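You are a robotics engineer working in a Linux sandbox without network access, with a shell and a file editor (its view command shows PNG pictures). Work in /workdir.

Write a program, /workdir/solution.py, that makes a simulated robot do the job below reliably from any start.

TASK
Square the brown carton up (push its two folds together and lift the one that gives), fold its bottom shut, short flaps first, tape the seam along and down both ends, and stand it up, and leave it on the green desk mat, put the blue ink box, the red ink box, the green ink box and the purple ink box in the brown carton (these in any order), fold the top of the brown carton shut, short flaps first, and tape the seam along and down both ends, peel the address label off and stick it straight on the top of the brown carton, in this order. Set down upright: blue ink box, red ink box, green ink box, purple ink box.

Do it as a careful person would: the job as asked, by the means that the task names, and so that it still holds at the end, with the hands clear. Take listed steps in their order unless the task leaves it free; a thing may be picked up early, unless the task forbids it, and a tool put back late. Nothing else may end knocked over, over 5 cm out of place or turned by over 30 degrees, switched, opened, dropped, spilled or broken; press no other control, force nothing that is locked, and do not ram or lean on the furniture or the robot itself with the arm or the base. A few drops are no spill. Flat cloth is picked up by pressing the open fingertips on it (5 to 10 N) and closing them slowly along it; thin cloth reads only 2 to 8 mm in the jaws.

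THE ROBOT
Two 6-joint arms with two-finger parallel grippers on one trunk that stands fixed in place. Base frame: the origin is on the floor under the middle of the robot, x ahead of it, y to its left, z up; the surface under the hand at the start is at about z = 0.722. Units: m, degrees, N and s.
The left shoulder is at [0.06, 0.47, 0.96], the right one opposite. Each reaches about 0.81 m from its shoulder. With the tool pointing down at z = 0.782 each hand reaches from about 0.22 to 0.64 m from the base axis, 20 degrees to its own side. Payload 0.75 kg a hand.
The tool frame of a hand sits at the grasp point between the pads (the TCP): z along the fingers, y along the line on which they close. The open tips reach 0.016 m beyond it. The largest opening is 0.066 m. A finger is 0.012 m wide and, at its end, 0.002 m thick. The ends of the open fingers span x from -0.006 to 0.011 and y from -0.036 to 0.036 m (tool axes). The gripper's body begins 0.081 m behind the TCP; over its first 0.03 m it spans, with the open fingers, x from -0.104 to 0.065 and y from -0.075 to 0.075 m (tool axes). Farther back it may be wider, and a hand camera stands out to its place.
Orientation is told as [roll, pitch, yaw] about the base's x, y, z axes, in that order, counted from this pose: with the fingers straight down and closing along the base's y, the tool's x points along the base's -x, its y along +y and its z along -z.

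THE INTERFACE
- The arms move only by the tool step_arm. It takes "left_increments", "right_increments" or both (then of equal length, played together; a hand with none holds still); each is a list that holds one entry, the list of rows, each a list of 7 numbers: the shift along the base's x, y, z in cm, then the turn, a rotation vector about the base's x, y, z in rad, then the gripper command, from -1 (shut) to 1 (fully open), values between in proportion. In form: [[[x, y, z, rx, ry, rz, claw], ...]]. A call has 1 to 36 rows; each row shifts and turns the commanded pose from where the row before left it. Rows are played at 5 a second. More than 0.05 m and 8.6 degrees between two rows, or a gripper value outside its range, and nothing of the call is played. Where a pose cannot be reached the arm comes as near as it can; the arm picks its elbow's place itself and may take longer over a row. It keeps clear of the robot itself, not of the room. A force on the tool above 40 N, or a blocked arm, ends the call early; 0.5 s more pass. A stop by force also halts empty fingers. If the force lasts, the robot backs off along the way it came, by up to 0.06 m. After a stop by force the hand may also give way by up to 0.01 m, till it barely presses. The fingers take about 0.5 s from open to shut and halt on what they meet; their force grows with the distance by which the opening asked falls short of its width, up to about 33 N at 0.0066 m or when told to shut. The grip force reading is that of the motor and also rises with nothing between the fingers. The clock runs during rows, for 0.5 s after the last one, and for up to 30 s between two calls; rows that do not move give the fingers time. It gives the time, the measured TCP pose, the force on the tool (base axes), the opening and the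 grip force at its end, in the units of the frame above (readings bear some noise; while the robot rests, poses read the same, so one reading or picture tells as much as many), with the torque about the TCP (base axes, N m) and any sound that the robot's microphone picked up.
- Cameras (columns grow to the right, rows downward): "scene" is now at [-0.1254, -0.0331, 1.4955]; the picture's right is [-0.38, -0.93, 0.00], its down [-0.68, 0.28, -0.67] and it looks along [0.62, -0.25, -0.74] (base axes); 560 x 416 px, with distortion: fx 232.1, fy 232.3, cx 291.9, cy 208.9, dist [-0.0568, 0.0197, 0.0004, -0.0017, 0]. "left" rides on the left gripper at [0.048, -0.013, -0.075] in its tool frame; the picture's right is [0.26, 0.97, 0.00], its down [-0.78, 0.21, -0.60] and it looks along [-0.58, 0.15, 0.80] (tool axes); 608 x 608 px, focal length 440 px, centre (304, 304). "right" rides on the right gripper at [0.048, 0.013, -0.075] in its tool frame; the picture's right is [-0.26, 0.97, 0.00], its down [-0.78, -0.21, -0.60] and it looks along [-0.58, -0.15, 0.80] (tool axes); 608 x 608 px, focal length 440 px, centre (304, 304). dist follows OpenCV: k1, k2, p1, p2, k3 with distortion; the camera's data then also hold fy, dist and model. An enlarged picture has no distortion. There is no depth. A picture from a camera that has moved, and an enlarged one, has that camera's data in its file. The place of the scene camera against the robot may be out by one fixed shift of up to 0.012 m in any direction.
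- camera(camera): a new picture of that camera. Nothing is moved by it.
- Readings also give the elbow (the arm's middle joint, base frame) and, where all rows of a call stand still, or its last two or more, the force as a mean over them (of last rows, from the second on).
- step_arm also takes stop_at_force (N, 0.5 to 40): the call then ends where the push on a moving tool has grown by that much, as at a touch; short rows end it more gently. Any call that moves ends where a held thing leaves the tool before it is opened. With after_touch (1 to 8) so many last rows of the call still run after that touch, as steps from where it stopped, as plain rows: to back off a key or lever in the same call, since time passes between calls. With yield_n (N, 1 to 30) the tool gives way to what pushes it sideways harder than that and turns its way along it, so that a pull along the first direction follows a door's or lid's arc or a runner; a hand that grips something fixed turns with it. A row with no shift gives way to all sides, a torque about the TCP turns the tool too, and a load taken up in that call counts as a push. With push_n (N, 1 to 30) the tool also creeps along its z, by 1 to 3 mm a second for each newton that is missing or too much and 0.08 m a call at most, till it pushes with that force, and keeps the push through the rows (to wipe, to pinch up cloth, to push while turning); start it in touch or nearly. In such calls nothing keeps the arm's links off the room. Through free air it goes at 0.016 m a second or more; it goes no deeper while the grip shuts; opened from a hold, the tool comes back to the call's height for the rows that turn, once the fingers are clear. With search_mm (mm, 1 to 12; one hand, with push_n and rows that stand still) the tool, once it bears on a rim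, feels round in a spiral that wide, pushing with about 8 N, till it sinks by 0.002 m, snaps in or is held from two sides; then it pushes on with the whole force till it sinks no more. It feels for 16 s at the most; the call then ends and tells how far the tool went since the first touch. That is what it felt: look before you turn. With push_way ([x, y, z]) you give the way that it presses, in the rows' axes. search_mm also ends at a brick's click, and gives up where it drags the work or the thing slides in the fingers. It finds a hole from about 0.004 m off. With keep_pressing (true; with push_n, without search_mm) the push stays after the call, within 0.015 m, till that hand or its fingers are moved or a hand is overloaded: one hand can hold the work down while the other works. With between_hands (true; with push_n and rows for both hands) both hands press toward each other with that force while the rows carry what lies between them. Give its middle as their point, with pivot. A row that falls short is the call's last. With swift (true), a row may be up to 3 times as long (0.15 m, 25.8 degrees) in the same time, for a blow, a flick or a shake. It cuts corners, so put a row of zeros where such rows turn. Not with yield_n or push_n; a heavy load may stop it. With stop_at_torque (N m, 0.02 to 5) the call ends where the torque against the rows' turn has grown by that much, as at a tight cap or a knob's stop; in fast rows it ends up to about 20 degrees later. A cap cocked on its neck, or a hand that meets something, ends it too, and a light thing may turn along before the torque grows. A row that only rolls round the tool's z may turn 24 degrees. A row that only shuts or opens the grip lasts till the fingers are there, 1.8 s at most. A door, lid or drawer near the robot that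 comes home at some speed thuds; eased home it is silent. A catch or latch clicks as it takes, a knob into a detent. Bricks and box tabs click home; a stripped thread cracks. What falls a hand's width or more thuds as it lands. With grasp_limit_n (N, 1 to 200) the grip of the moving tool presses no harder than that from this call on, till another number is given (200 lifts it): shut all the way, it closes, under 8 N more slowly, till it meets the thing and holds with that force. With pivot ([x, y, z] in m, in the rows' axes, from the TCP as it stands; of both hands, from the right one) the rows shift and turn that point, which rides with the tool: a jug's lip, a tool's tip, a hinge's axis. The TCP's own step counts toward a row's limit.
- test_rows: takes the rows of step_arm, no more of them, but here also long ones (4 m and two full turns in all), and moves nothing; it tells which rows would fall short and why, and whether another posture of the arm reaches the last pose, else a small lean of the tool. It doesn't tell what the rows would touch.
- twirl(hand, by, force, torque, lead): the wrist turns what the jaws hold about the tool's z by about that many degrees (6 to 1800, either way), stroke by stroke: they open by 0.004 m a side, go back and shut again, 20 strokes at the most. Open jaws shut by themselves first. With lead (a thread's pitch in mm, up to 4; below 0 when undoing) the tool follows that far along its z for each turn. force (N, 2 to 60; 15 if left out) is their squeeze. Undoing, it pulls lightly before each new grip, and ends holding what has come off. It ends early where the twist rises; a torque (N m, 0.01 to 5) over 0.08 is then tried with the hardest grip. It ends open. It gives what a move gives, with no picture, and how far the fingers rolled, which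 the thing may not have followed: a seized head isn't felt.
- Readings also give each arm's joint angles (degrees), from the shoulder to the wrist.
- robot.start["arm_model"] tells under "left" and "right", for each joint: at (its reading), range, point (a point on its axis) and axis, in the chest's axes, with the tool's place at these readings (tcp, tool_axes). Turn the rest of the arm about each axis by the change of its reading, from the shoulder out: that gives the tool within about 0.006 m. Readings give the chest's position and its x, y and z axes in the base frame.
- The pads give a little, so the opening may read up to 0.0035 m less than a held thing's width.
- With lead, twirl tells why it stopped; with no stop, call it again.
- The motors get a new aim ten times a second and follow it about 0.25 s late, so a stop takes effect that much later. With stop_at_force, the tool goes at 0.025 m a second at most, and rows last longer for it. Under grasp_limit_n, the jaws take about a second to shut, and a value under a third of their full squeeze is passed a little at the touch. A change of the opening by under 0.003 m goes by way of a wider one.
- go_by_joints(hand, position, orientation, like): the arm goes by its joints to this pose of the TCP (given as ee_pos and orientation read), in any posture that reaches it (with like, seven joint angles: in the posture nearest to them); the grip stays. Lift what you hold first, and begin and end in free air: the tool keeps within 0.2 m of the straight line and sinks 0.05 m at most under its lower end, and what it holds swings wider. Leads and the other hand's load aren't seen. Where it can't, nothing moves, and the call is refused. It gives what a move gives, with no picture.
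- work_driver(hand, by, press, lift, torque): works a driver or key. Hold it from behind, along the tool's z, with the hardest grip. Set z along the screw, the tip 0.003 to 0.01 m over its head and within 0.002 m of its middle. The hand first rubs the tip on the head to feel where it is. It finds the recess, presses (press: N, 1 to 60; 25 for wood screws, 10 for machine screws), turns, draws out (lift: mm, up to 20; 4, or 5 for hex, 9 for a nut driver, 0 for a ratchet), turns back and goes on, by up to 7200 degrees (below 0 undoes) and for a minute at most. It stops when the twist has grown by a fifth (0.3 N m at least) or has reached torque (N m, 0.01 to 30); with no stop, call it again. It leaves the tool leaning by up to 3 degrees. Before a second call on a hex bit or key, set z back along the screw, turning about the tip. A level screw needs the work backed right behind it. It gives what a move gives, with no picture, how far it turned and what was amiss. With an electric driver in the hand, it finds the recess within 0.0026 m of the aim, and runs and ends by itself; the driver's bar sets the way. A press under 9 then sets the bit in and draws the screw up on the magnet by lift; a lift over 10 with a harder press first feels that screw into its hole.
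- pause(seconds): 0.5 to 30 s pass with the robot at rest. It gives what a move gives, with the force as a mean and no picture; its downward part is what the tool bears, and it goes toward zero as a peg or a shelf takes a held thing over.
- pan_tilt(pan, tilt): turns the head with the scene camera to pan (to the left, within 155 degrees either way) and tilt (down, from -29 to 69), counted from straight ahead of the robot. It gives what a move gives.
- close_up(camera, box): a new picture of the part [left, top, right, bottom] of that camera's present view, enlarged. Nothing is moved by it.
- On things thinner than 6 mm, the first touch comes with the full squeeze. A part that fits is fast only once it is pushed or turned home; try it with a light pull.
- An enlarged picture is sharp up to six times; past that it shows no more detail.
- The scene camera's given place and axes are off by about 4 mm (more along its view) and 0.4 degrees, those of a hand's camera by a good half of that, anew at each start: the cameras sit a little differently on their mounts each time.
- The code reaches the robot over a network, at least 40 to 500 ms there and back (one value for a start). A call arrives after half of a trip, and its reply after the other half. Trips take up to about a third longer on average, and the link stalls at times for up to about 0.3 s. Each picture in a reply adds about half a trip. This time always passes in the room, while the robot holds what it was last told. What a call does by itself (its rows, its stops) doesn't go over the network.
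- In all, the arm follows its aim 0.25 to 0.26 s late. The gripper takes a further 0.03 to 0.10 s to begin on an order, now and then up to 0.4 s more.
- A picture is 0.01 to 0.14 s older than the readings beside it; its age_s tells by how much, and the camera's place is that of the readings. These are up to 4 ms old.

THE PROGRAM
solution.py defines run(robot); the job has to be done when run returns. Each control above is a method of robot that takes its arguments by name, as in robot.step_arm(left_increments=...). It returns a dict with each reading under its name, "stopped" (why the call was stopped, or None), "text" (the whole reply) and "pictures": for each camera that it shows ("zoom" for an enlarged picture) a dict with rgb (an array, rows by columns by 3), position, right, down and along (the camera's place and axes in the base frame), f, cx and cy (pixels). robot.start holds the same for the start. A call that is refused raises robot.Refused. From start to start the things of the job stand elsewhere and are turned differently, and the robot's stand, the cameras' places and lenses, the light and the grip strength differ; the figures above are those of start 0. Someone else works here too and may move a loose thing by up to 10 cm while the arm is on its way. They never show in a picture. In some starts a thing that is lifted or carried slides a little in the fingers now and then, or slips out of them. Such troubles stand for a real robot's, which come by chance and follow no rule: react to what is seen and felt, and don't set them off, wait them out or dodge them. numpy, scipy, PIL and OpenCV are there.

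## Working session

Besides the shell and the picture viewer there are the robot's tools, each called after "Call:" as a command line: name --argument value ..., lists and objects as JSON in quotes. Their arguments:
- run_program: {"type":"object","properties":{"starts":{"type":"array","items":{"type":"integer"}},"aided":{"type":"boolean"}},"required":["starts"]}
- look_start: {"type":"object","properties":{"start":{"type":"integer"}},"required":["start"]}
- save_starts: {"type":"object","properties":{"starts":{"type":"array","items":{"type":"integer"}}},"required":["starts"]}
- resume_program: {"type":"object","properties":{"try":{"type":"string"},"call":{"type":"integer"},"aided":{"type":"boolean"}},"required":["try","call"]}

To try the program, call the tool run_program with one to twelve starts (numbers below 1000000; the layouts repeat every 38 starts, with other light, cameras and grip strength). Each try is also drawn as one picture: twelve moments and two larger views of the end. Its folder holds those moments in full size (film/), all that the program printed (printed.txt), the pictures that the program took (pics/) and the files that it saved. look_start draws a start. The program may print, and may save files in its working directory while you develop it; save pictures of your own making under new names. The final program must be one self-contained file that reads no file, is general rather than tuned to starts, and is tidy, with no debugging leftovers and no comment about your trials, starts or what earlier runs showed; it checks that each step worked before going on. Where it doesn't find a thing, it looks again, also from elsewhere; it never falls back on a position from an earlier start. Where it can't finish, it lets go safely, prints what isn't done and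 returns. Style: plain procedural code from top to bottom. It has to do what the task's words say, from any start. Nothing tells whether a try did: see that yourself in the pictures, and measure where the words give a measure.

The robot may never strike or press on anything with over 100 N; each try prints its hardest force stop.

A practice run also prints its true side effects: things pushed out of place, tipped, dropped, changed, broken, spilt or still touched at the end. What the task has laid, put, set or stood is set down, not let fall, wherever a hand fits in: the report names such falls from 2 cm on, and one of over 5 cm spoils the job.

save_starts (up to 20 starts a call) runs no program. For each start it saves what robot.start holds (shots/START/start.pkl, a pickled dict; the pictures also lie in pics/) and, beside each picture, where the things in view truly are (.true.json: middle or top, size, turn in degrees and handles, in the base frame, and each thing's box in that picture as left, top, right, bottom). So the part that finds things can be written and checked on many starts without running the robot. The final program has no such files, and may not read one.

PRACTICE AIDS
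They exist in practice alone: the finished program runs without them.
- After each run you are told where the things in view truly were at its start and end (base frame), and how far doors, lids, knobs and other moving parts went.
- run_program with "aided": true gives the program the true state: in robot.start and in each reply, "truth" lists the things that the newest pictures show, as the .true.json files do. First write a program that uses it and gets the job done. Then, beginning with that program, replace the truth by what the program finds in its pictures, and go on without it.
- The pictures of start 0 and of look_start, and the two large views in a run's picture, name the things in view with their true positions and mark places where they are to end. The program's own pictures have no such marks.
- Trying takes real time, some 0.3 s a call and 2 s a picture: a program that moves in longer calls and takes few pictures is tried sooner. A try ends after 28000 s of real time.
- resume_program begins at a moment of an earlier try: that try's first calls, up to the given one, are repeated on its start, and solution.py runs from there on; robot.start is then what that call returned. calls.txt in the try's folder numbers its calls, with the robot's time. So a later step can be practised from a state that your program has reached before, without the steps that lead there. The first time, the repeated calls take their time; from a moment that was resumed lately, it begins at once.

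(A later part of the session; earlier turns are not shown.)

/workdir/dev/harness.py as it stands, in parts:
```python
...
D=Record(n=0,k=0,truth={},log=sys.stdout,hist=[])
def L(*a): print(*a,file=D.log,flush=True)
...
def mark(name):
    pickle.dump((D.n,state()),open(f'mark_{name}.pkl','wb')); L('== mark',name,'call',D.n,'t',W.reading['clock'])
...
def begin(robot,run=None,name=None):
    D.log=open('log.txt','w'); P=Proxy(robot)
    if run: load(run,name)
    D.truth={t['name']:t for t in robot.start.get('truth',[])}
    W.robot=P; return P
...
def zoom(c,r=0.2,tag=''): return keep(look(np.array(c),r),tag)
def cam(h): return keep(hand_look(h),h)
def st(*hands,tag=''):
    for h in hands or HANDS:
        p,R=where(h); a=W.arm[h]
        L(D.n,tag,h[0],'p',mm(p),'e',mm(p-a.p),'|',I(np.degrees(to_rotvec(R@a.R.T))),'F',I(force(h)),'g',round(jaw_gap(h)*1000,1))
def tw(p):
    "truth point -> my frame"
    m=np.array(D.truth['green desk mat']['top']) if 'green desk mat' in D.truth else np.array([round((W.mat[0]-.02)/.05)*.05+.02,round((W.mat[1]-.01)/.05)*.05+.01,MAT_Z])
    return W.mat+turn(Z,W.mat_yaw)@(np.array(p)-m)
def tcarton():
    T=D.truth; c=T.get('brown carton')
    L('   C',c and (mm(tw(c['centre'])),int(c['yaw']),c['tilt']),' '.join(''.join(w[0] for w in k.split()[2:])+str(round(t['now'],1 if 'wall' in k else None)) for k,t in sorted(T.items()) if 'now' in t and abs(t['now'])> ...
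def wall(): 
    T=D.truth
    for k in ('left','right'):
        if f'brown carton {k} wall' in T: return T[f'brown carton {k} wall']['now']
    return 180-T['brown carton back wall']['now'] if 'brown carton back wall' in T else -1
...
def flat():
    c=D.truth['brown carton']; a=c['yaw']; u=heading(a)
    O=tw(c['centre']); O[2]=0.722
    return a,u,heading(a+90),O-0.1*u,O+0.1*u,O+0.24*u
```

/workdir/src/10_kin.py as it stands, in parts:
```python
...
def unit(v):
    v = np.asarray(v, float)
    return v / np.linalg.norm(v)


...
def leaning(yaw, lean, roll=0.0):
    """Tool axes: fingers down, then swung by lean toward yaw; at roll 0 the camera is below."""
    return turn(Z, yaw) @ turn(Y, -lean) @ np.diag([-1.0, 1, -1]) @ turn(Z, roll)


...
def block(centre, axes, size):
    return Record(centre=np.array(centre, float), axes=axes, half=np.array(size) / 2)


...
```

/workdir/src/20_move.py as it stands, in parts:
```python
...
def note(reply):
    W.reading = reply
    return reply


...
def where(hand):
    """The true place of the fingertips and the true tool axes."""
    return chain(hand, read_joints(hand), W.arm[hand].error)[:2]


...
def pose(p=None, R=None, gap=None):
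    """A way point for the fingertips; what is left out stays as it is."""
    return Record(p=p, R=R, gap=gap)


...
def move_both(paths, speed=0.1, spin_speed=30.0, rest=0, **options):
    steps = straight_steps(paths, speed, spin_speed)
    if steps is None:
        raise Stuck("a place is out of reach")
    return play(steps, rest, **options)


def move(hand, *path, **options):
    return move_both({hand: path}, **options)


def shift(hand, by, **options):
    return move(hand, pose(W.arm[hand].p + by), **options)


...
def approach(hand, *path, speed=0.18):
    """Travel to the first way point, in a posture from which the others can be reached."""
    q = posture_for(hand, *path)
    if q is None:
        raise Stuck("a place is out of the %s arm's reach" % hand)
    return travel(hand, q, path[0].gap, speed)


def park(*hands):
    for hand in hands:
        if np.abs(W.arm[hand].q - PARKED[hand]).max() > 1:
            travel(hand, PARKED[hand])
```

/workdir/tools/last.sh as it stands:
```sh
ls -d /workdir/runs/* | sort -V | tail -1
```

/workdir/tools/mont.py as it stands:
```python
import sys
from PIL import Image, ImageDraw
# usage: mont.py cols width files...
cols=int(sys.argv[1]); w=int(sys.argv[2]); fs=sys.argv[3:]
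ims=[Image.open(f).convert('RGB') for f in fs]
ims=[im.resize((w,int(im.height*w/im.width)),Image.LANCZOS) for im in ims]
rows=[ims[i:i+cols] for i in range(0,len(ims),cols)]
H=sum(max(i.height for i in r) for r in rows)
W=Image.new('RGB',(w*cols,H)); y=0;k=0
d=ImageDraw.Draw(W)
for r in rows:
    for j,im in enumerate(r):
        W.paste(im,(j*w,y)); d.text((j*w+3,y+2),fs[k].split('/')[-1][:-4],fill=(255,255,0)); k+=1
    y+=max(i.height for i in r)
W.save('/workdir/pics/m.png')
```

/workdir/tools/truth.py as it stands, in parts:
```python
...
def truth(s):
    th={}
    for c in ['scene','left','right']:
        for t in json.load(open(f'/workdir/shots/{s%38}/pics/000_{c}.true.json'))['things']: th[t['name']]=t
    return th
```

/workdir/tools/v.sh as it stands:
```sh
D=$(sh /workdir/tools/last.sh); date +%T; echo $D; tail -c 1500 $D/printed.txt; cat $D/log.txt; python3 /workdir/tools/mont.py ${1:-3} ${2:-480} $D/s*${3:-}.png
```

Call:
resume_program --try "012_start18" --call 58 --aided true

```text
start 18: the program ran to its end; ended at 152 s after 18 calls; force stops 0; side effects: ink carton is still touched; ink carton right is still touched; ink carton back is still touched; picture: runs/018_start18/film.png
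truly, at the start (base frame, m): brown carton middle [0.472, -0.085, 0.724], turned -96.0 degrees; green desk mat top [0.47, -0.09, 0.722], turned -90.0 degrees; blue ink box middle [0.378, 0.166, 0.751], turned 46.0 degrees; brown carton inside top [0.423, -0.08, 0.795], turned -96.0 degrees; red ink box middle [0.362, 0.252, 0.751], turned -64.0 degrees; green ink box middle [0.514, 0.183, 0.751], turned -73.0 degrees; purple ink box middle [0.451, 0.26, 0.751], turned 61.0 degrees; address label middle [0.629, 0.224, 0.795], turned -110.0 degrees; brown carton left bottom flap middle [0.389, -0.046, 0.73], turned to 0.0 degrees (shut 90.0, open 0.0); brown carton front bottom flap middle [0.382, -0.076, 0.724], turned to 0.0 degrees (shut 90.0, open 0.0); brown carton left wall middle [0.476, -0.056, 0.73], turned to 2.0 degrees (shut 90.0, open 0.0); brown carton back bottom flap middle [0.367, -0.215, 0.733], turned to 0.0 degrees (shut 90.0, open 0.0); brown carton back wall middle [0.457, -0.225, 0.733], turned to 178.0 degrees (shut 90.0, open 0.0); brown carton left top flap middle [0.563, -0.065, 0.73], turned to 0.0 degrees (shut 90.0, open 0.0); brown carton front top flap middle [0.563, -0.095, 0.724], turned to 0.0 degrees (shut 90.0, open 0.0); brown carton back top flap middle [0.548, -0.234, 0.733], turned to 0.0 degrees (shut 90.0, open 0.0)
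truly, at the end (base frame, m): brown carton middle [0.471, -0.083, 0.724], turned -97.0 degrees; green desk mat top [0.47, -0.09, 0.722], turned -90.0 degrees; blue ink box middle [0.378, 0.166, 0.751], turned 46.0 degrees; brown carton inside top [0.422, -0.077, 0.795], turned -97.0 degrees; red ink box middle [0.362, 0.252, 0.751], turned -64.0 degrees; green ink box middle [0.514, 0.186, 0.751], turned -76.0 degrees; purple ink box middle [0.451, 0.26, 0.751], turned 61.0 degrees; address label middle [0.629, 0.224, 0.795], turned -110.0 degrees; brown carton left wall middle [0.475, -0.052, 0.736], turned to 6.9 degrees (shut 90.0, open 0.0); brown carton right wall middle [0.451, -0.252, 0.732], turned to 6.9 degrees (shut 90.0, open 0.0); brown carton back wall middle [0.455, -0.221, 0.744], turned to 173.1 degrees (shut 90.0, open 0.0); brown carton left top flap middle [0.562, -0.063, 0.736], turned to 0.0 degrees (shut 90.0, open 0.0); brown carton right bottom flap middle [0.364, -0.241, 0.732], turned to -0.0 degrees (shut 90.0, open 0.0); brown carton left bottom flap middle [0.388, -0.042, 0.736], turned to 0.0 degrees (shut 90.0, open 0.0); brown carton front top flap middle [0.562, -0.094, 0.724], turned to 0.0 degrees (shut 90.0, open 0.0); brown carton back bottom flap middle [0.364, -0.21, 0.744], turned to 0.0 degrees (shut 90.0, open 0.0)
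truly, parts that move: brown carton left bottom flap turns from 90 (shut) to 0 (open) degrees: 0 at the start, 0 to 0 on the way, 0 at the end; brown carton front bottom flap turns from 90 (shut) to 0 (open) degrees: 0 at the start, 0 to 0 on the way, 0 at the end; brown carton left wall turns from 90 (shut) to 0 (open) degrees: 2 at the start, 2 to 6.9 on the way, 6.9 at the end; brown carton back bottom flap turns from 90 (shut) to 0 (open) degrees: 0 at the start, 0 to 0 on the way, 0 at the end; brown carton back wall turns from 90 (shut) to 0 (open) degrees: 178 at the start, 173.1 to 178 on the way, 173.1 at the end; brown carton left top flap turns from 90 (shut) to 0 (open) degrees: 0 at the start, 0 to 0 on the way, 0 at the end; brown carton front top flap turns from 90 (shut) to 0 (open) degrees: 0 at the start, 0 to 0 on the way, 0 at the end; brown carton back top flap turns from 90 (shut) to 0 (open) degrees: 0 at the start, 0 to 0 on the way, 0 at the end
```

```bash
cd /workdir && sh tools/v.sh 4 400
```

```text
03:14:19
/workdir/runs/018_start18
64  l p 480 29 726 e -3 1 1 | 0 0 -1 F -12 10 13 g 0.0
66  r p 443 -342 723 e -2 -2 -2 | 0 0 0 F -9 -1 10 g 0.0
== mark sq call 68 t 142.7
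73  l p 485 17 726 e 3 1 1 | 0 0 0 F -1 18 4 g 0.0
73  r p 443 -320 743 e -3 7 1 | 1 1 0 F -1 -16 -5 g 0.0
   C ('470 -84 724', -97, 0) bw173.2 lw6.8
== mark open call 74 t 150.7
```

```bash
cd /workdir
cat > solution.py <<'E'
import sys; sys.path.insert(0,'/workdir/dev')
from harness import *
def run(robot):
    P=begin(robot,'018','open')
    a,u,v,A,B,C=flat()
    pl=where('left')[0]; pl[2]=W.x['left']; pr=where('right')[0]
    off=pr-(B+0.14*(cos(6.8)*u+sin(6.8)*Z)); L(off)
    for th,F in ((12,12),(20,8),(35,5),(55,4),(75,4),(90,4)):
        p=B+0.14*(cos(th)*u+sin(th)*Z)+off; d=unit(p-pl)
        W.arm['left'].push=F*u*(d@u)-1*Z; W.arm['right'].push=-F*d
        ok=move_both({'left':[pose(pl)],'right':[pose(p)]},speed=0.04,rest=1)
        st(); zoom(B+0.05*Z,0.25); tcarton()
    mark('square')
    note(P.pause(seconds=5))
    for th in (75,60,45,30,15):
        p=B+0.14*(cos(th)*u+sin(th)*Z)+off; d=unit(p-pl)
        W.arm['left'].push=0*Z; W.arm['right'].push=0*Z
        ok=move_both({'left':[pose(pl)],'right':[pose(p+0.002*d)]},speed=0.04,rest=1)
        st('right'); zoom(B+0.05*Z,0.25); tcarton()
E
```

```text
(no output)
```

Call:
resume_program --try "018_start18" --call 74 --aided true

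```text
start 18: the program ran to its end; ended at 181 s after 23 calls; force stops 0; side effects: none; picture: runs/019_start18/film.png
truly, at the start (base frame, m): brown carton middle [0.472, -0.085, 0.724], turned -96.0 degrees; green desk mat top [0.47, -0.09, 0.722], turned -90.0 degrees; blue ink box middle [0.378, 0.166, 0.751], turned 46.0 degrees; brown carton inside top [0.423, -0.08, 0.795], turned -96.0 degrees; red ink box middle [0.362, 0.252, 0.751], turned -64.0 degrees; green ink box middle [0.514, 0.183, 0.751], turned -73.0 degrees; purple ink box middle [0.451, 0.26, 0.751], turned 61.0 degrees; address label middle [0.629, 0.224, 0.795], turned -110.0 degrees; brown carton left bottom flap middle [0.389, -0.046, 0.73], turned to 0.0 degrees (shut 90.0, open 0.0); brown carton front bottom flap middle [0.382, -0.076, 0.724], turned to 0.0 degrees (shut 90.0, open 0.0); brown carton left wall middle [0.476, -0.056, 0.73], turned to 2.0 degrees (shut 90.0, open 0.0); brown carton back bottom flap middle [0.367, -0.215, 0.733], turned to 0.0 degrees (shut 90.0, open 0.0); brown carton back wall middle [0.457, -0.225, 0.733], turned to 178.0 degrees (shut 90.0, open 0.0); brown carton left top flap middle [0.563, -0.065, 0.73], turned to 0.0 degrees (shut 90.0, open 0.0); brown carton front top flap middle [0.563, -0.095, 0.724], turned to 0.0 degrees (shut 90.0, open 0.0); brown carton back top flap middle [0.548, -0.234, 0.733], turned to 0.0 degrees (shut 90.0, open 0.0)
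truly, at the end (base frame, m): brown carton middle [0.475, -0.082, 0.724], turned -97.0 degrees; blue ink box middle [0.378, 0.166, 0.751], turned 46.0 degrees; brown carton inside top [0.426, -0.076, 0.795], turned -97.0 degrees; red ink box middle [0.362, 0.252, 0.751], turned -64.0 degrees; green ink box middle [0.515, 0.188, 0.751], turned -77.0 degrees; purple ink box middle [0.451, 0.26, 0.751], turned 61.0 degrees; address label middle [0.629, 0.224, 0.795], turned -110.0 degrees; brown carton left wall middle [0.48, -0.042, 0.764], turned to 31.4 degrees (shut 90.0, open 0.0); brown carton right wall middle [0.456, -0.242, 0.761], turned to 31.4 degrees (shut 90.0, open 0.0); brown carton left top flap middle [0.567, -0.052, 0.764], turned to 0.0 degrees (shut 90.0, open 0.0); brown carton left bottom flap middle [0.393, -0.031, 0.764], turned to 0.0 degrees (shut 90.0, open 0.0); brown carton right bottom flap middle [0.369, -0.231, 0.76], turned to -0.0 degrees (shut 90.0, open 0.0); brown carton right top flap middle [0.542, -0.253, 0.76], turned to -0.0 degrees (shut 90.0, open 0.0); brown carton back wall middle [0.461, -0.201, 0.801], turned to 148.6 degrees (shut 90.0, open 0.0); brown carton front top flap middle [0.566, -0.094, 0.724], turned to 0.0 degrees (shut 90.0, open 0.0); brown carton front bottom flap middle [0.384, -0.071, 0.724], turned to 0.1 degrees (shut 90.0, open 0.0)
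truly, parts that move: brown carton left bottom flap turns from 90 (shut) to 0 (open) degrees: 0 at the start, 0 to 0 on the way, 0 at the end; brown carton front bottom flap turns from 90 (shut) to 0 (open) degrees: 0 at the start, 0 to 0.1 on the way, 0.1 at the end; brown carton left wall turns from 90 (shut) to 0 (open) degrees: 2 at the start, 2 to 86 on the way, 31.4 at the end; brown carton back bottom flap turns from 90 (shut) to 0 (open) degrees: 0 at the start, 0 to 0 on the way, 0 at the end; brown carton back wall turns from 90 (shut) to 0 (open) degrees: 178 at the start, 94 to 178 on the way, 148.6 at the end; brown carton left top flap turns from 90 (shut) to 0 (open) degrees: 0 at the start, 0 to 0 on the way, 0 at the end; brown carton front top flap turns from 90 (shut) to 0 (open) degrees: 0 at the start, 0 to 0 on the way, 0 at the end; brown carton back top flap turns from 90 (shut) to 0 (open) degrees: 0 at the start, 0 to 0 on the way, 0 at the end
```

```bash
cd /workdir && sh tools/v.sh 4 400
```

```text
03:18:27
/workdir/runs/019_start18
[0.002 0.001 0.004]
75  l p 484 16 726 e -1 -1 1 | 0 0 0 F -8 18 4 g 0.0
75  r p 445 -320 756 e 2 -2 1 | 0 0 0 F 5 -11 -6 g 0.0
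   C ('471 -85 727', -96, 2) bw171.5 lw8.5
77  l p 486 16 726 e 1 -1 0 | 0 0 0 F -5 12 6 g 0.0
77  r p 445 -318 774 e 1 -5 -1 | 0 0 -1 F 2 -9 -5 g 0.0
   C ('471 -84 732', -96, 5) bw171.5 lw8.5
79  l p 491 22 726 e 6 5 0 | 0 0 1 F -5 10 4 g 0.0
79  r p 450 -305 807 e 4 -9 0 | 0 0 -1 F 0 -8 -4 g 0.0
   C ('474 -77 742', -96, 10) bw171.6 lw8.4
81  l p 502 31 726 e 17 14 0 | 0 0 2 F 1 9 6 g 0.0
81  r p 461 -283 843 e 11 -21 2 | 0 0 -2 F 1 -12 -1 g 0.0
   C ('484 -66 748', -96, 14) bw165.3 lw14.7
83  l p 500 29 726 e 15 13 0 | 0 0 2 F -2 10 7 g 0.0
83  r p 456 -217 862 e 0 1 0 | 0 0 0 F 2 -2 -3 g 0.0
   C ('478 -71 726', -98, 1) bw111.3 lw68.7 rw68.7
85  l p 500 29 726 e 15 13 0 | 0 0 2 F -1 8 7 g 0.0
85  r p 460 -182 867 e 1 0 0 | 0 0 0 F -5 -5 3 g 0.0
   C ('477 -71 725', -99, 1) bw94.5 lw85.5 rw85.5
== mark square call 86 t 163.6
88  r p 456 -219 862 e 1 1 0 | 0 0 0 F 7 3 -4 g 0.0
   C ('478 -71 724', -98, 0) bw139.1 lw40.9
90  r p 451 -251 851 e 0 2 2 | 0 0 0 F 1 0 -1 g 0.0
   C ('474 -83 724', -97, 0) bw142.3 lw37.7
92  r p 447 -281 828 e -1 1 2 | 0 0 0 F 1 0 2 g 0.0
   C ('474 -83 724', -97, 0) bw142.3 lw37.7
94  r p 445 -303 798 e 0 1 1 | 0 0 0 F 0 0 4 g 0.0
   C ('474 -83 724', -97, 0) bw148.6 lw31.4
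96  r p 443 -317 763 e 0 1 0 | 0 0 0 F -2 -1 3 g 0.0
   C ('474 -83 724', -97, 0) bw148.6 lw31.4
```

View /workdir/pics/m.png

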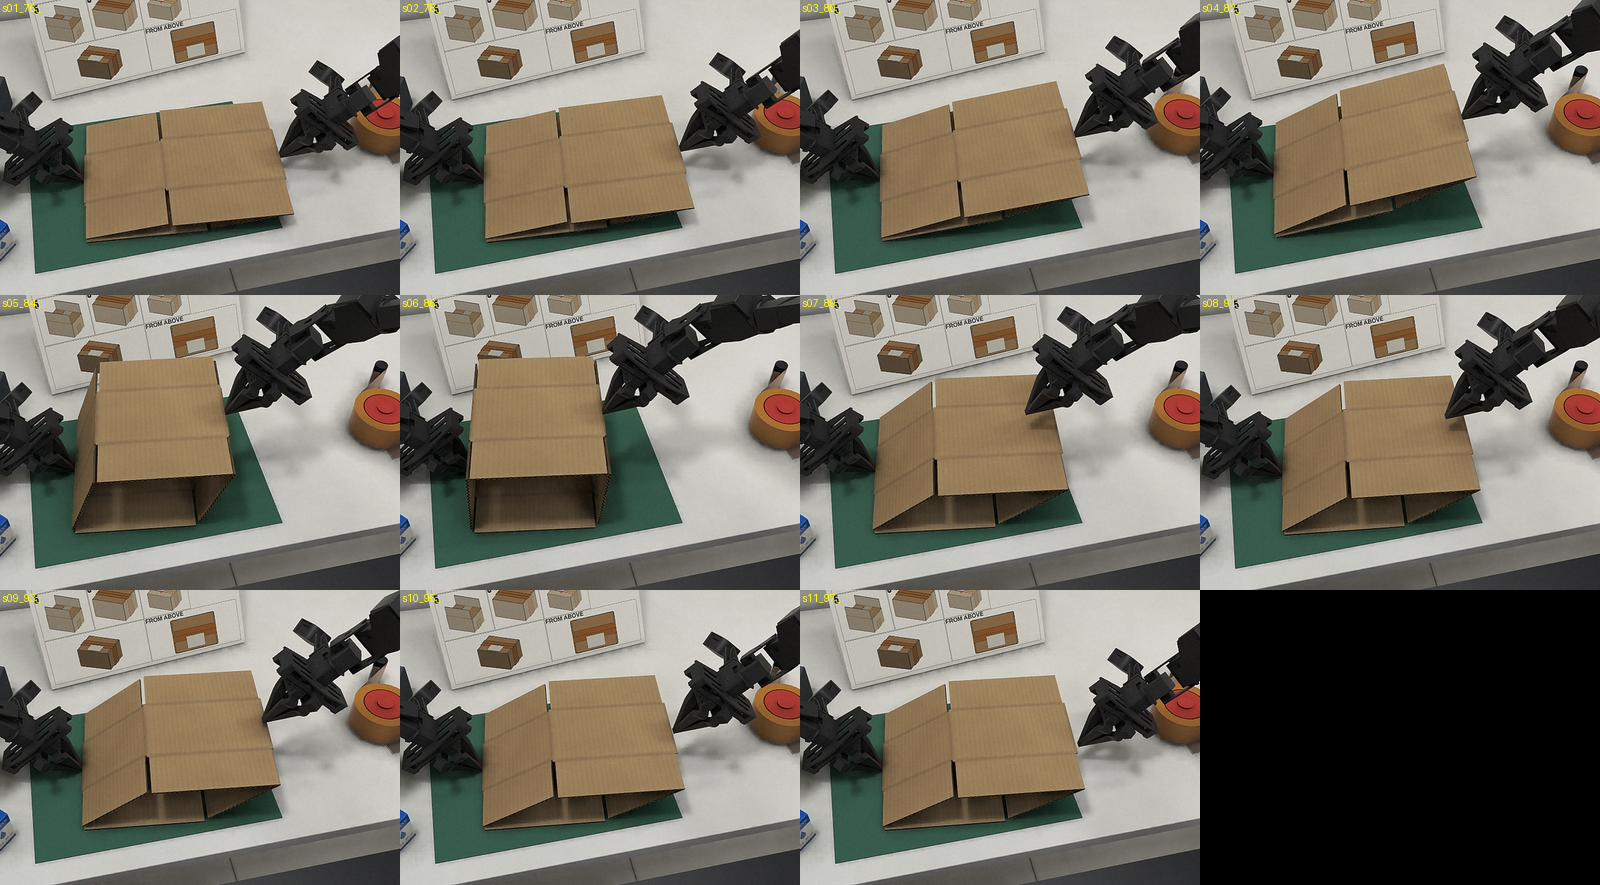

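```bash
cd /workdir && cat > solution.py <<'E'
import sys; sys.path.insert(0,'/workdir/dev')
from harness import *
def run(robot):
    P=begin(robot,'019','square')
    a,u,v,A,B,C=flat()
    def arc(th): return B+0.14*(cos(th)*u+sin(th)*Z)+0.0085*Z-0.02*u
    W.arm['left'].push=0*Z
    # left presses on top, right changes to the top
    W.arm['right'].push=-2*u
    move_both({'left':[pose(A-0.02*u+0.01*Z),pose(A-0.02*u+0.17*Z),pose(A+0.04*u+0.17*Z),pose(A+0.04*u+0.15*Z)],'right':[pose(W.arm['right'].p+0.003*u)]},speed=0.1)
    st(); zoom(B+0.05*Z,0.25); tcarton()
    a,u,v,A,B,C=flat(); th=wall()
    W.arm['left'].push=-4*Z; W.arm['right'].push=0*Z
    def arc(th): return A+0.14*(cos(th)*u+sin(th)*Z)+0.012*Z+0.03*u
    move('left',pose(arc(th)+0.01*Z),pose(arc(th)),speed=0.04)
    move('right',pose(W.arm['right'].p+0.05*u+0.05*Z))
    mark('top')
    last=th
    for top in (95,115,135,150):
        move('left',*[pose(arc(t)) for t in np.linspace(last,top,5)],speed=0.05,rest=3)
        st('left'); zoom(B+0.05*Z,0.25); tcarton()
        if wall()<top-12: break
        last=top
    move('left',*[pose(arc(t)) for t in np.linspace(last,90,5)],speed=0.05,rest=1)
    zoom(B+0.05*Z,0.25); tcarton()
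    W.arm['left'].push=0*Z; shift('left',0.04*Z)
    zoom(B+0.05*Z,0.25); tcarton()
    note(P.pause(seconds=10));zoom(B+0.05*Z,0.25); tcarton()
    mark('set')
E
```

```text
(no output)
```

Call:
resume_program --try "019_start18" --call 86 --aided true

```text
start 18: the program ran to its end; ended at 192 s after 12 calls; force stops 0; side effects: none; picture: runs/020_start18/film.png
truly, at the start (base frame, m): brown carton middle [0.472, -0.085, 0.724], turned -96.0 degrees; green desk mat top [0.47, -0.09, 0.722], turned -90.0 degrees; blue ink box middle [0.378, 0.166, 0.751], turned 46.0 degrees; brown carton inside top [0.423, -0.08, 0.795], turned -96.0 degrees; red ink box middle [0.362, 0.252, 0.751], turned -64.0 degrees; green ink box middle [0.514, 0.183, 0.751], turned -73.0 degrees; purple ink box middle [0.451, 0.26, 0.751], turned 61.0 degrees; address label middle [0.629, 0.224, 0.795], turned -110.0 degrees; brown carton left bottom flap middle [0.389, -0.046, 0.73], turned to 0.0 degrees (shut 90.0, open 0.0); brown carton front bottom flap middle [0.382, -0.076, 0.724], turned to 0.0 degrees (shut 90.0, open 0.0); brown carton left wall middle [0.476, -0.056, 0.73], turned to 2.0 degrees (shut 90.0, open 0.0); brown carton back bottom flap middle [0.367, -0.215, 0.733], turned to 0.0 degrees (shut 90.0, open 0.0); brown carton back wall middle [0.457, -0.225, 0.733], turned to 178.0 degrees (shut 90.0, open 0.0); brown carton left top flap middle [0.563, -0.065, 0.73], turned to 0.0 degrees (shut 90.0, open 0.0); brown carton front top flap middle [0.563, -0.095, 0.724], turned to 0.0 degrees (shut 90.0, open 0.0); brown carton back top flap middle [0.548, -0.234, 0.733], turned to 0.0 degrees (shut 90.0, open 0.0)
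truly, at the end (base frame, m): brown carton middle [0.481, -0.003, 0.724], turned -99.0 degrees; green desk mat top [0.47, -0.09, 0.722], turned -90.0 degrees; blue ink box middle [0.378, 0.166, 0.751], turned 46.0 degrees; red ink box middle [0.362, 0.252, 0.751], turned -64.0 degrees; green ink box middle [0.517, 0.206, 0.751], turned -93.0 degrees; purple ink box middle [0.451, 0.26, 0.751], turned 61.0 degrees; address label middle [0.629, 0.224, 0.795], turned -110.0 degrees; brown carton back wall middle [0.468, -0.083, 0.842], turned to 125.2 degrees (shut 90.0, open 0.0); brown carton back top flap middle [0.558, -0.097, 0.842], turned to 0.0 degrees (shut 90.0, open 0.0); brown carton left wall middle [0.491, 0.057, 0.784], turned to 54.8 degrees (shut 90.0, open 0.0); brown carton back bottom flap middle [0.378, -0.068, 0.842], turned to 0.0 degrees (shut 90.0, open 0.0); brown carton left top flap middle [0.577, 0.043, 0.784], turned to 0.0 degrees (shut 90.0, open 0.0); brown carton right wall middle [0.458, -0.143, 0.782], turned to 54.8 degrees (shut 90.0, open 0.0); brown carton left bottom flap middle [0.405, 0.071, 0.784], turned to 0.0 degrees (shut 90.0, open 0.0); brown carton right top flap middle [0.544, -0.157, 0.782], turned to -0.0 degrees (shut 90.0, open 0.0); brown carton right bottom flap middle [0.372, -0.129, 0.782], turned to -0.0 degrees (shut 90.0, open 0.0)
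truly, parts that move: brown carton left bottom flap turns from 90 (shut) to 0 (open) degrees: 0 at the start, 0 to 0 on the way, 0 at the end; brown carton front bottom flap turns from 90 (shut) to 0 (open) degrees: 0 at the start, 0 to 0.1 on the way, 0.1 at the end; brown carton left wall turns from 90 (shut) to 0 (open) degrees: 2 at the start, 2 to 119.5 on the way, 54.8 at the end; brown carton back bottom flap turns from 90 (shut) to 0 (open) degrees: 0 at the start, 0 to 0 on the way, 0 at the end; brown carton back wall turns from 90 (shut) to 0 (open) degrees: 178 at the start, 60.5 to 178 on the way, 125.2 at the end; brown carton left top flap turns from 90 (shut) to 0 (open) degrees: 0 at the start, 0 to 0 on the way, 0 at the end; brown carton front top flap turns from 90 (shut) to 0 (open) degrees: 0 at the start, 0 to 0 on the way, -0 at the end; brown carton back top flap turns from 90 (shut) to 0 (open) degrees: 0 at the start, 0 to 0 on the way, 0 at the end
```

```bash
cd /workdir && sh tools/v.sh 4 400
```

```text
03:21:38
/workdir/runs/020_start18
87  l p 491 -6 872 e 5 6 0 | 0 0 1 F 1 2 1 g 0.0
87  r p 460 -185 865 e 1 0 -2 | 0 0 0 F 3 0 -2 g 0.0
   C ('477 -77 798', -97, 45) bw60.5 lw119.5 rw119.5
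== mark top call 90 t 172.2
91  l p 486 7 868 e -1 3 -5 | 1 0 0 F -10 8 1 g 0.0
   C ('480 -4 724', -99, 0) bw125.2 lw54.8 rw54.8
   C ('480 -4 724', -99, 0) bw125.2 lw54.8 rw54.8
   C ('480 -4 724', -99, 0) bw125.2 lw54.8 rw54.8
   C ('480 -4 724', -99, 0) bw125.2 lw54.8 rw54.8
== mark set call 98 t 191.8
```

```bash
cd /workdir && cat > solution.py <<'E'
import sys; sys.path.insert(0,'/workdir/dev')
from harness import *
def run(robot):
    P=begin(robot,'020','set')
    park('left')
    zoom(W.mat,0.3)
    a,u,v,A,B,C=flat(); th=wall()
    def arc(th): return B+0.14*(cos(th)*u+sin(th)*Z)+0.0085*Z-0.09*u
    def look_(): zoom(B+0.05*Z,0.28); tcarton()
    approach('right',pose(arc(th)+0.03*Z,leaning(a+180,10,180),OPEN))
    # slide it to the right first, by the left wall
    approach('left',pose(A-0.02*u+0.09*Z,leaning(a,10,180),OPEN))
    move('left',pose(A-0.02*u+0.008*Z),pose(A+0.10*u+0.008*Z),pose(A+0.08*u+0.12*Z)); park('left')
    look_(); a,u,v,A,B,C=flat(); th=wall()
    for top in (100,135,155,172):
        move('right',pose(arc(th)+0.02*Z),pose(arc(th)),speed=0.06)
        W.arm['right'].push=-4*Z
        move('right',*[pose(arc(t)) for t in np.linspace(th,top,9)],speed=0.06,rest=3)
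        st('right'); look_()
        got=wall(); a,u,v,A,B,C=flat()
        move('right',*[pose(arc(t)) for t in np.linspace(got,90,7)],speed=0.06,rest=1)
        st('right'); look_()
        W.arm['right'].push=0*Z; shift('right',0.03*Z)
        look_(); a,u,v,A,B,C=flat(); th=wall()
        if got<top-12: break
    note(P.pause(seconds=10));look_()
    mark('set')
E
```

```text
(no output)
```

Call:
resume_program --try "020_start18" --call 98 --aided true

```text
start 18: the program crashed; ended at 207 s after 4 calls; force stops 0; side effects: none; picture: runs/021_start18/film.png
truly, at the start (base frame, m): brown carton middle [0.472, -0.085, 0.724], turned -96.0 degrees; green desk mat top [0.47, -0.09, 0.722], turned -90.0 degrees; blue ink box middle [0.378, 0.166, 0.751], turned 46.0 degrees; brown carton inside top [0.423, -0.08, 0.795], turned -96.0 degrees; red ink box middle [0.362, 0.252, 0.751], turned -64.0 degrees; green ink box middle [0.514, 0.183, 0.751], turned -73.0 degrees; purple ink box middle [0.451, 0.26, 0.751], turned 61.0 degrees; address label middle [0.629, 0.224, 0.795], turned -110.0 degrees; brown carton left bottom flap middle [0.389, -0.046, 0.73], turned to 0.0 degrees (shut 90.0, open 0.0); brown carton front bottom flap middle [0.382, -0.076, 0.724], turned to 0.0 degrees (shut 90.0, open 0.0); brown carton left wall middle [0.476, -0.056, 0.73], turned to 2.0 degrees (shut 90.0, open 0.0); brown carton back bottom flap middle [0.367, -0.215, 0.733], turned to 0.0 degrees (shut 90.0, open 0.0); brown carton back wall middle [0.457, -0.225, 0.733], turned to 178.0 degrees (shut 90.0, open 0.0); brown carton left top flap middle [0.563, -0.065, 0.73], turned to 0.0 degrees (shut 90.0, open 0.0); brown carton front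 top flap middle [0.563, -0.095, 0.724], turned to 0.0 degrees (shut 90.0, open 0.0); brown carton back top flap middle [0.548, -0.234, 0.733], turned to 0.0 degrees (shut 90.0, open 0.0)
truly, at the end (base frame, m): brown carton middle [0.481, -0.003, 0.724], turned -99.0 degrees; blue ink box middle [0.378, 0.166, 0.751], turned 46.0 degrees; red ink box middle [0.362, 0.252, 0.751], turned -64.0 degrees; green ink box middle [0.517, 0.206, 0.751], turned -93.0 degrees; purple ink box middle [0.451, 0.26, 0.751], turned 61.0 degrees; address label middle [0.629, 0.224, 0.795], turned -110.0 degrees; brown carton back wall middle [0.468, -0.083, 0.842], turned to 125.2 degrees (shut 90.0, open 0.0); brown carton left wall middle [0.491, 0.057, 0.784], turned to 54.8 degrees (shut 90.0, open 0.0); brown carton back top flap middle [0.558, -0.097, 0.842], turned to 0.0 degrees (shut 90.0, open 0.0); brown carton back bottom flap middle [0.378, -0.068, 0.842], turned to 0.0 degrees (shut 90.0, open 0.0); brown carton left top flap middle [0.577, 0.043, 0.784], turned to 0.0 degrees (shut 90.0, open 0.0); brown carton left bottom flap middle [0.405, 0.071, 0.784], turned to 0.0 degrees (shut 90.0, open 0.0); brown carton right wall middle [0.458, -0.143, 0.782], turned to 54.8 degrees (shut 90.0, open 0.0); brown carton right top flap middle [0.544, -0.157, 0.782], turned to -0.0 degrees (shut 90.0, open 0.0); brown carton right bottom flap middle [0.372, -0.129, 0.782], turned to -0.0 degrees (shut 90.0, open 0.0); brown carton front bottom flap middle [0.391, 0.012, 0.724], turned to 0.1 degrees (shut 90.0, open 0.0)
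truly, parts that move: brown carton left bottom flap turns from 90 (shut) to 0 (open) degrees: 0 at the start, 0 to 0 on the way, 0 at the end; brown carton front bottom flap turns from 90 (shut) to 0 (open) degrees: 0 at the start, 0 to 0.1 on the way, 0.1 at the end; brown carton left wall turns from 90 (shut) to 0 (open) degrees: 2 at the start, 2 to 119.5 on the way, 54.8 at the end; brown carton back bottom flap turns from 90 (shut) to 0 (open) degrees: 0 at the start, 0 to 0 on the way, 0 at the end; brown carton back wall turns from 90 (shut) to 0 (open) degrees: 178 at the start, 60.5 to 178 on the way, 125.2 at the end; brown carton left top flap turns from 90 (shut) to 0 (open) degrees: 0 at the start, 0 to 0 on the way, 0 at the end; brown carton front top flap turns from 90 (shut) to 0 (open) degrees: 0 at the start, 0 to 0 on the way, 0 at the end; brown carton back top flap turns from 90 (shut) to 0 (open) degrees: 0 at the start, 0 to 0 on the way, 0 at the end
Traceback (most recent call last):
  File "solution.py", line 13, in run
    move('left',pose(A-0.02*u+0.008*Z),pose(A+0.10*u+0.008*Z),pose(A+0.08*u+0.12*Z)); park('left')
    ~~~~^^^^^^^^^^^^^^^^^^^^^^^^^^^^^^^^^^^^^^^^^^^^^^^^^^^^^^^^^^^^^^^^^^^^^^^^^^^^
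  File "/workdir/src/20_move.py", line 111, in move
    return move_both({hand: path}, **options)
  File "/workdir/src/20_move.py", line 106, in move_both
    raise Stuck("a place is out of reach")
harness.Stuck: a place is out of reach
```

```bash
cd /workdir && sh tools/v.sh 5 320
```

```text
03:24:26
/workdir/runs/021_start18
Traceback (most recent call last):
  File "solution.py", line 13, in run
    move('left',pose(A-0.02*u+0.008*Z),pose(A+0.10*u+0.008*Z),pose(A+0.08*u+0.12*Z)); park('left')
    ~~~~^^^^^^^^^^^^^^^^^^^^^^^^^^^^^^^^^^^^^^^^^^^^^^^^^^^^^^^^^^^^^^^^^^^^^^^^^^^^
  File "/workdir/src/20_move.py", line 111, in move
    return move_both({hand: path}, **options)
  File "/workdir/src/20_move.py", line 106, in move_both
    raise Stuck("a place is out of reach")
harness.Stuck: a place is out of reach
```

```bash
cd /workdir && sed -i "s/leaning(a,10,180),OPEN))/leaning(a,22,180),OPEN))/; s/A+0.10\*u+0.008/A+0.09*u+0.008/; s/A+0.08\*u+0.12/A+0.07*u+0.12/" solution.py
```

```text
(no output)
```

Call:
resume_program --try "020_start18" --call 98 --aided true

```text
start 18: the program ran to its end; ended at 243 s after 16 calls; force stops 0; side effects: none; picture: runs/022_start18/film.png
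truly, at the start (base frame, m): brown carton middle [0.472, -0.085, 0.724], turned -96.0 degrees; green desk mat top [0.47, -0.09, 0.722], turned -90.0 degrees; blue ink box middle [0.378, 0.166, 0.751], turned 46.0 degrees; brown carton inside top [0.423, -0.08, 0.795], turned -96.0 degrees; red ink box middle [0.362, 0.252, 0.751], turned -64.0 degrees; green ink box middle [0.514, 0.183, 0.751], turned -73.0 degrees; purple ink box middle [0.451, 0.26, 0.751], turned 61.0 degrees; address label middle [0.629, 0.224, 0.795], turned -110.0 degrees; brown carton left bottom flap middle [0.389, -0.046, 0.73], turned to 0.0 degrees (shut 90.0, open 0.0); brown carton front bottom flap middle [0.382, -0.076, 0.724], turned to 0.0 degrees (shut 90.0, open 0.0); brown carton left wall middle [0.476, -0.056, 0.73], turned to 2.0 degrees (shut 90.0, open 0.0); brown carton back bottom flap middle [0.367, -0.215, 0.733], turned to 0.0 degrees (shut 90.0, open 0.0); brown carton back wall middle [0.457, -0.225, 0.733], turned to 178.0 degrees (shut 90.0, open 0.0); brown carton left top flap middle [0.563, -0.065, 0.73], turned to 0.0 degrees (shut 90.0, open 0.0); brown carton front top flap middle [0.563, -0.095, 0.724], turned to 0.0 degrees (shut 90.0, open 0.0); brown carton back top flap middle [0.548, -0.234, 0.733], turned to 0.0 degrees (shut 90.0, open 0.0)
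truly, at the end (base frame, m): brown carton middle [0.466, -0.094, 0.724], turned -99.0 degrees; blue ink box middle [0.378, 0.166, 0.751], turned 46.0 degrees; brown carton inside top [0.417, -0.086, 0.795], turned -99.0 degrees; red ink box middle [0.362, 0.252, 0.751], turned -64.0 degrees; green ink box middle [0.517, 0.206, 0.751], turned -93.0 degrees; purple ink box middle [0.451, 0.26, 0.751], turned 61.0 degrees; address label middle [0.629, 0.224, 0.795], turned -110.0 degrees; brown carton back wall middle [0.453, -0.18, 0.837], turned to 128.7 degrees (shut 90.0, open 0.0); brown carton back top flap middle [0.543, -0.194, 0.837], turned to 0.0 degrees (shut 90.0, open 0.0); brown carton back bottom flap middle [0.363, -0.166, 0.837], turned to 0.0 degrees (shut 90.0, open 0.0); brown carton left wall middle [0.475, -0.037, 0.782], turned to 51.3 degrees (shut 90.0, open 0.0); brown carton left top flap middle [0.561, -0.05, 0.782], turned to 0.0 degrees (shut 90.0, open 0.0); brown carton left bottom flap middle [0.388, -0.023, 0.782], turned to 0.0 degrees (shut 90.0, open 0.0); brown carton right wall middle [0.444, -0.237, 0.779], turned to 51.3 degrees (shut 90.0, open 0.0); brown carton right top flap middle [0.531, -0.25, 0.779], turned to -0.0 degrees (shut 90.0, open 0.0); brown carton right bottom flap middle [0.358, -0.224, 0.779], turned to -0.0 degrees (shut 90.0, open 0.0)
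truly, parts that move: brown carton left bottom flap turns from 90 (shut) to 0 (open) degrees: 0 at the start, 0 to 0 on the way, 0 at the end; brown carton front bottom flap turns from 90 (shut) to 0 (open) degrees: 0 at the start, 0 to 0.1 on the way, 0.1 at the end; brown carton left wall turns from 90 (shut) to 0 (open) degrees: 2 at the start, 2 to 54.8 on the way, 51.3 at the end; brown carton back bottom flap turns from 90 (shut) to 0 (open) degrees: 0 at the start, 0 to 0 on the way, 0 at the end; brown carton back wall turns from 90 (shut) to 0 (open) degrees: 178 at the start, 125.2 to 178 on the way, 128.7 at the end; brown carton left top flap turns from 90 (shut) to 0 (open) degrees: 0 at the start, 0 to 0 on the way, 0 at the end; brown carton front top flap turns from 90 (shut) to 0 (open) degrees: 0 at the start, 0 to 0 on the way, 0 at the end; brown carton back top flap turns from 90 (shut) to 0 (open) degrees: 0 at the start, 0 to 0 on the way, 0 at the end
```

```bash
cd /workdir && sh tools/v.sh 5 320
```

```text
03:27:38
/workdir/runs/022_start18
   C ('465 -96 724', -99, 0) bw125.7 lw54.3 rw54.3
107  r p 468 -83 865 e 1 -1 -3 | 0 0 0 F 2 2 2 g 65.9
   C ('465 -95 724', -99, 0) bw127.2 lw52.8 rw52.8
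109  r p 463 -105 869 e 0 0 -2 | 0 0 0 F -8 -7 0 g 65.9
   C ('465 -95 724', -99, 0) bw128.7 lw51.3 rw51.3
   C ('465 -95 724', -99, 0) bw128.7 lw51.3 rw51.3
   C ('465 -95 724', -99, 0) bw128.7 lw51.3 rw51.3
== mark set call 114 t 242.4
```

```bash
cd /workdir && cat > solution.py <<'E'
import sys; sys.path.insert(0,'/workdir/dev')
from harness import *
def run(robot):
    P=begin(robot,'019','square')
    a,u,v,A,B,C=flat(); th=wall()
    def look_(): zoom(B+0.05*Z,0.28); tcarton()
    off=where('right')[0]-(B+0.14*(cos(th)*u+sin(th)*Z)); L(off)
    off[2]-=0.002
    def arc(th): return B+0.14*(cos(th)*u+sin(th)*Z)+off
    W.arm['right'].push=-6*Z-1.5*u; move('right',pose(arc(90)),rest=2); st()
    W.arm['left'].push=0*Z
    move('left',pose(A-0.03*u+0.01*Z),pose(A-0.12*u+0.12*Z)); park('left')
    look_(); mark('held')
    th=90
    for top in (105,120,135,150,165):
        for t in np.linspace(th,top,3)[1:]:
            W.arm['right'].push=-5*(cos(t)*u+sin(t)*Z)*sin(t)**4+1.5*(-sin(t)*u+cos(t)*Z)
            move('right',pose(arc(t)),speed=0.05)
        note(P.pause(seconds=1))
        st('right'); look_(); th=top
        if wall()<top-12: break
    for t in np.linspace(th,90,6):
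        W.arm['right'].push=-5*(cos(t)*u+sin(t)*Z)*sin(t)**4
        move('right',pose(arc(t)),speed=0.05)
    look_()
    W.arm['right'].push=0*Z; move('right',*[pose(arc(t)+0.001*Z) for t in np.linspace(90,50,6)],speed=0.03); shift('right',0.03*u)
    look_();note(P.pause(seconds=10));look_()
    mark('set')
E
```

```text
(no output)
```

Call:
resume_program --try "019_start18" --call 86 --aided true

```text
start 18: the program ran to its end; ended at 214 s after 32 calls; force stops 0; side effects: none; picture: runs/023_start18/film.png
truly, at the start (base frame, m): brown carton middle [0.472, -0.085, 0.724], turned -96.0 degrees; green desk mat top [0.47, -0.09, 0.722], turned -90.0 degrees; blue ink box middle [0.378, 0.166, 0.751], turned 46.0 degrees; brown carton inside top [0.423, -0.08, 0.795], turned -96.0 degrees; red ink box middle [0.362, 0.252, 0.751], turned -64.0 degrees; green ink box middle [0.514, 0.183, 0.751], turned -73.0 degrees; purple ink box middle [0.451, 0.26, 0.751], turned 61.0 degrees; address label middle [0.629, 0.224, 0.795], turned -110.0 degrees; brown carton left bottom flap middle [0.389, -0.046, 0.73], turned to 0.0 degrees (shut 90.0, open 0.0); brown carton front bottom flap middle [0.382, -0.076, 0.724], turned to 0.0 degrees (shut 90.0, open 0.0); brown carton left wall middle [0.476, -0.056, 0.73], turned to 2.0 degrees (shut 90.0, open 0.0); brown carton back bottom flap middle [0.367, -0.215, 0.733], turned to 0.0 degrees (shut 90.0, open 0.0); brown carton back wall middle [0.457, -0.225, 0.733], turned to 178.0 degrees (shut 90.0, open 0.0); brown carton left top flap middle [0.563, -0.065, 0.73], turned to 0.0 degrees (shut 90.0, open 0.0); brown carton front top flap middle [0.563, -0.095, 0.724], turned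 to 0.0 degrees (shut 90.0, open 0.0); brown carton back top flap middle [0.548, -0.234, 0.733], turned to 0.0 degrees (shut 90.0, open 0.0)
truly, at the end (base frame, m): brown carton middle [0.48, -0.073, 0.724], turned -97.0 degrees; blue ink box middle [0.378, 0.166, 0.751], turned 46.0 degrees; red ink box middle [0.362, 0.252, 0.751], turned -64.0 degrees; green ink box middle [0.523, 0.225, 0.751], turned -93.0 degrees; purple ink box middle [0.451, 0.26, 0.751], turned 61.0 degrees; address label middle [0.629, 0.224, 0.795], turned -110.0 degrees; brown carton right wall middle [0.466, -0.193, 0.793], turned to 74.9 degrees (shut 90.0, open 0.0); brown carton right bottom flap middle [0.379, -0.182, 0.793], turned to -0.0 degrees (shut 90.0, open 0.0); brown carton right top flap middle [0.553, -0.203, 0.793], turned to -0.0 degrees (shut 90.0, open 0.0); brown carton back wall middle [0.476, -0.109, 0.863], turned to 105.1 degrees (shut 90.0, open 0.0); brown carton back bottom flap middle [0.385, -0.099, 0.863], turned to 0.0 degrees (shut 90.0, open 0.0); brown carton back top flap middle [0.566, -0.12, 0.863], turned to 0.0 degrees (shut 90.0, open 0.0); red tape gun middle [0.446, -0.547, 0.749], turned 7.0 degrees; brown carton front bottom flap middle [0.389, -0.062, 0.724], turned to 0.1 degrees (shut 90.0, open 0.0); brown carton left wall middle [0.49, 0.01, 0.794], turned to 74.9 degrees (shut 90.0, open 0.0); brown carton left bottom flap middle [0.403, 0.02, 0.794], turned to -0.0 degrees (shut 90.0, open 0.0)
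truly, parts that move: brown carton left bottom flap turns from 90 (shut) to 0 (open) degrees: 0 at the start, 0 to 0 on the way, -0 at the end; brown carton front bottom flap turns from 90 (shut) to 0 (open) degrees: 0 at the start, 0 to 0.1 on the way, 0.1 at the end; brown carton left wall turns from 90 (shut) to 0 (open) degrees: 2 at the start, 2 to 135 on the way, 74.9 at the end; brown carton back bottom flap turns from 90 (shut) to 0 (open) degrees: 0 at the start, 0 to 0 on the way, 0 at the end; brown carton back wall turns from 90 (shut) to 0 (open) degrees: 178 at the start, 45 to 178 on the way, 105.1 at the end; brown carton left top flap turns from 90 (shut) to 0 (open) degrees: 0 at the start, 0 to 0 on the way, -0 at the end; brown carton front top flap turns from 90 (shut) to 0 (open) degrees: 0 at the start, 0 to 0 on the way, 0 at the end; brown carton back top flap turns from 90 (shut) to 0 (open) degrees: 0 at the start, 0 to 0 on the way, 0 at the end
```

```bash
cd /workdir && sh tools/v.sh 5 320
```

```text
03:31:44
/workdir/runs/023_start18
[ 0.001 -0.001  0.005]
87  l p 500 29 727 e 15 13 1 | 0 0 2 F 0 9 6 g 0.0
87  r p 463 -170 867 e 1 1 2 | 0 0 0 F -6 -3 8 g 0.0
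   C ('477 -71 724', -98, 0) bw89.5 lw90.5 rw90.5
== mark held call 90 t 172.3
93  r p 469 -134 862 e 1 1 2 | 0 0 0 F -4 -3 8 g 0.0
   C ('477 -71 724', -98, 0) bw75.1 lw104.9 rw104.9
97  r p 474 -99 849 e 1 3 3 | 0 0 0 F -4 -3 5 g 0.0
   C ('477 -71 724', -98, 0) bw59.4 lw120.6 rw120.6
101  r p 479 -71 827 e 1 2 3 | 0 0 0 F -5 -4 6 g 0.0
   C ('477 -71 724', -98, 0) bw45.0 lw135.0 rw135.0
105  r p 497 -49 827 e 16 2 32 | 3 -2 -2 F -9 -11 24 g 0.0
   C ('492 -49 724', -97, 0) bw45.0 lw135.0 rw135.0
   C ('479 -74 724', -97, 0) bw88.4 lw91.6 rw91.6
   C ('479 -74 724', -97, 0) bw105.1 lw74.9 rw74.9
   C ('479 -74 724', -97, 0) bw105.1 lw74.9 rw74.9
== mark set call 118 t 213.8
```

```bash
cd /workdir
cat > solution.py <<'E'
import sys; sys.path.insert(0,'/workdir/dev')
from harness import *
def run(robot):
    P=begin(robot,'012','cal')
    G=tw([0.473,-0.433,0.749]); h='right'
    sight = np.array([-0.58, -0.15, 0.8])
    W.blocks['x']=[block(G,np.eye(3),[0.33,0.15,0.06])]
    for tgt,d,yaw,lean,roll in ((G,0.36,180,36,180),(G+[0.09,0,0],0.2,180,36,180),(G+[0.1,0,0],0.2,90,25,180),(G+[0.1,0,0],0.2,-90,15,180),(G+[0.11,0,0],0.2,180,5,180),(G+[-0.08,0,0],0.22,90,25,180)):
        R=leaning(yaw,lean,roll)
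        if lean==36: R=leaning(0,36,0)
        p=tgt-d*R@sight-R@[0.048,0.013,-0.091]
        try: approach(h,pose(p,R,OPEN))
        except Stuck as e: L(e); continue
        note(P.pause(seconds=0.5)); cam(h)
    L(D.truth.get('red tape gun'))
E
```

```text
(no output)
```

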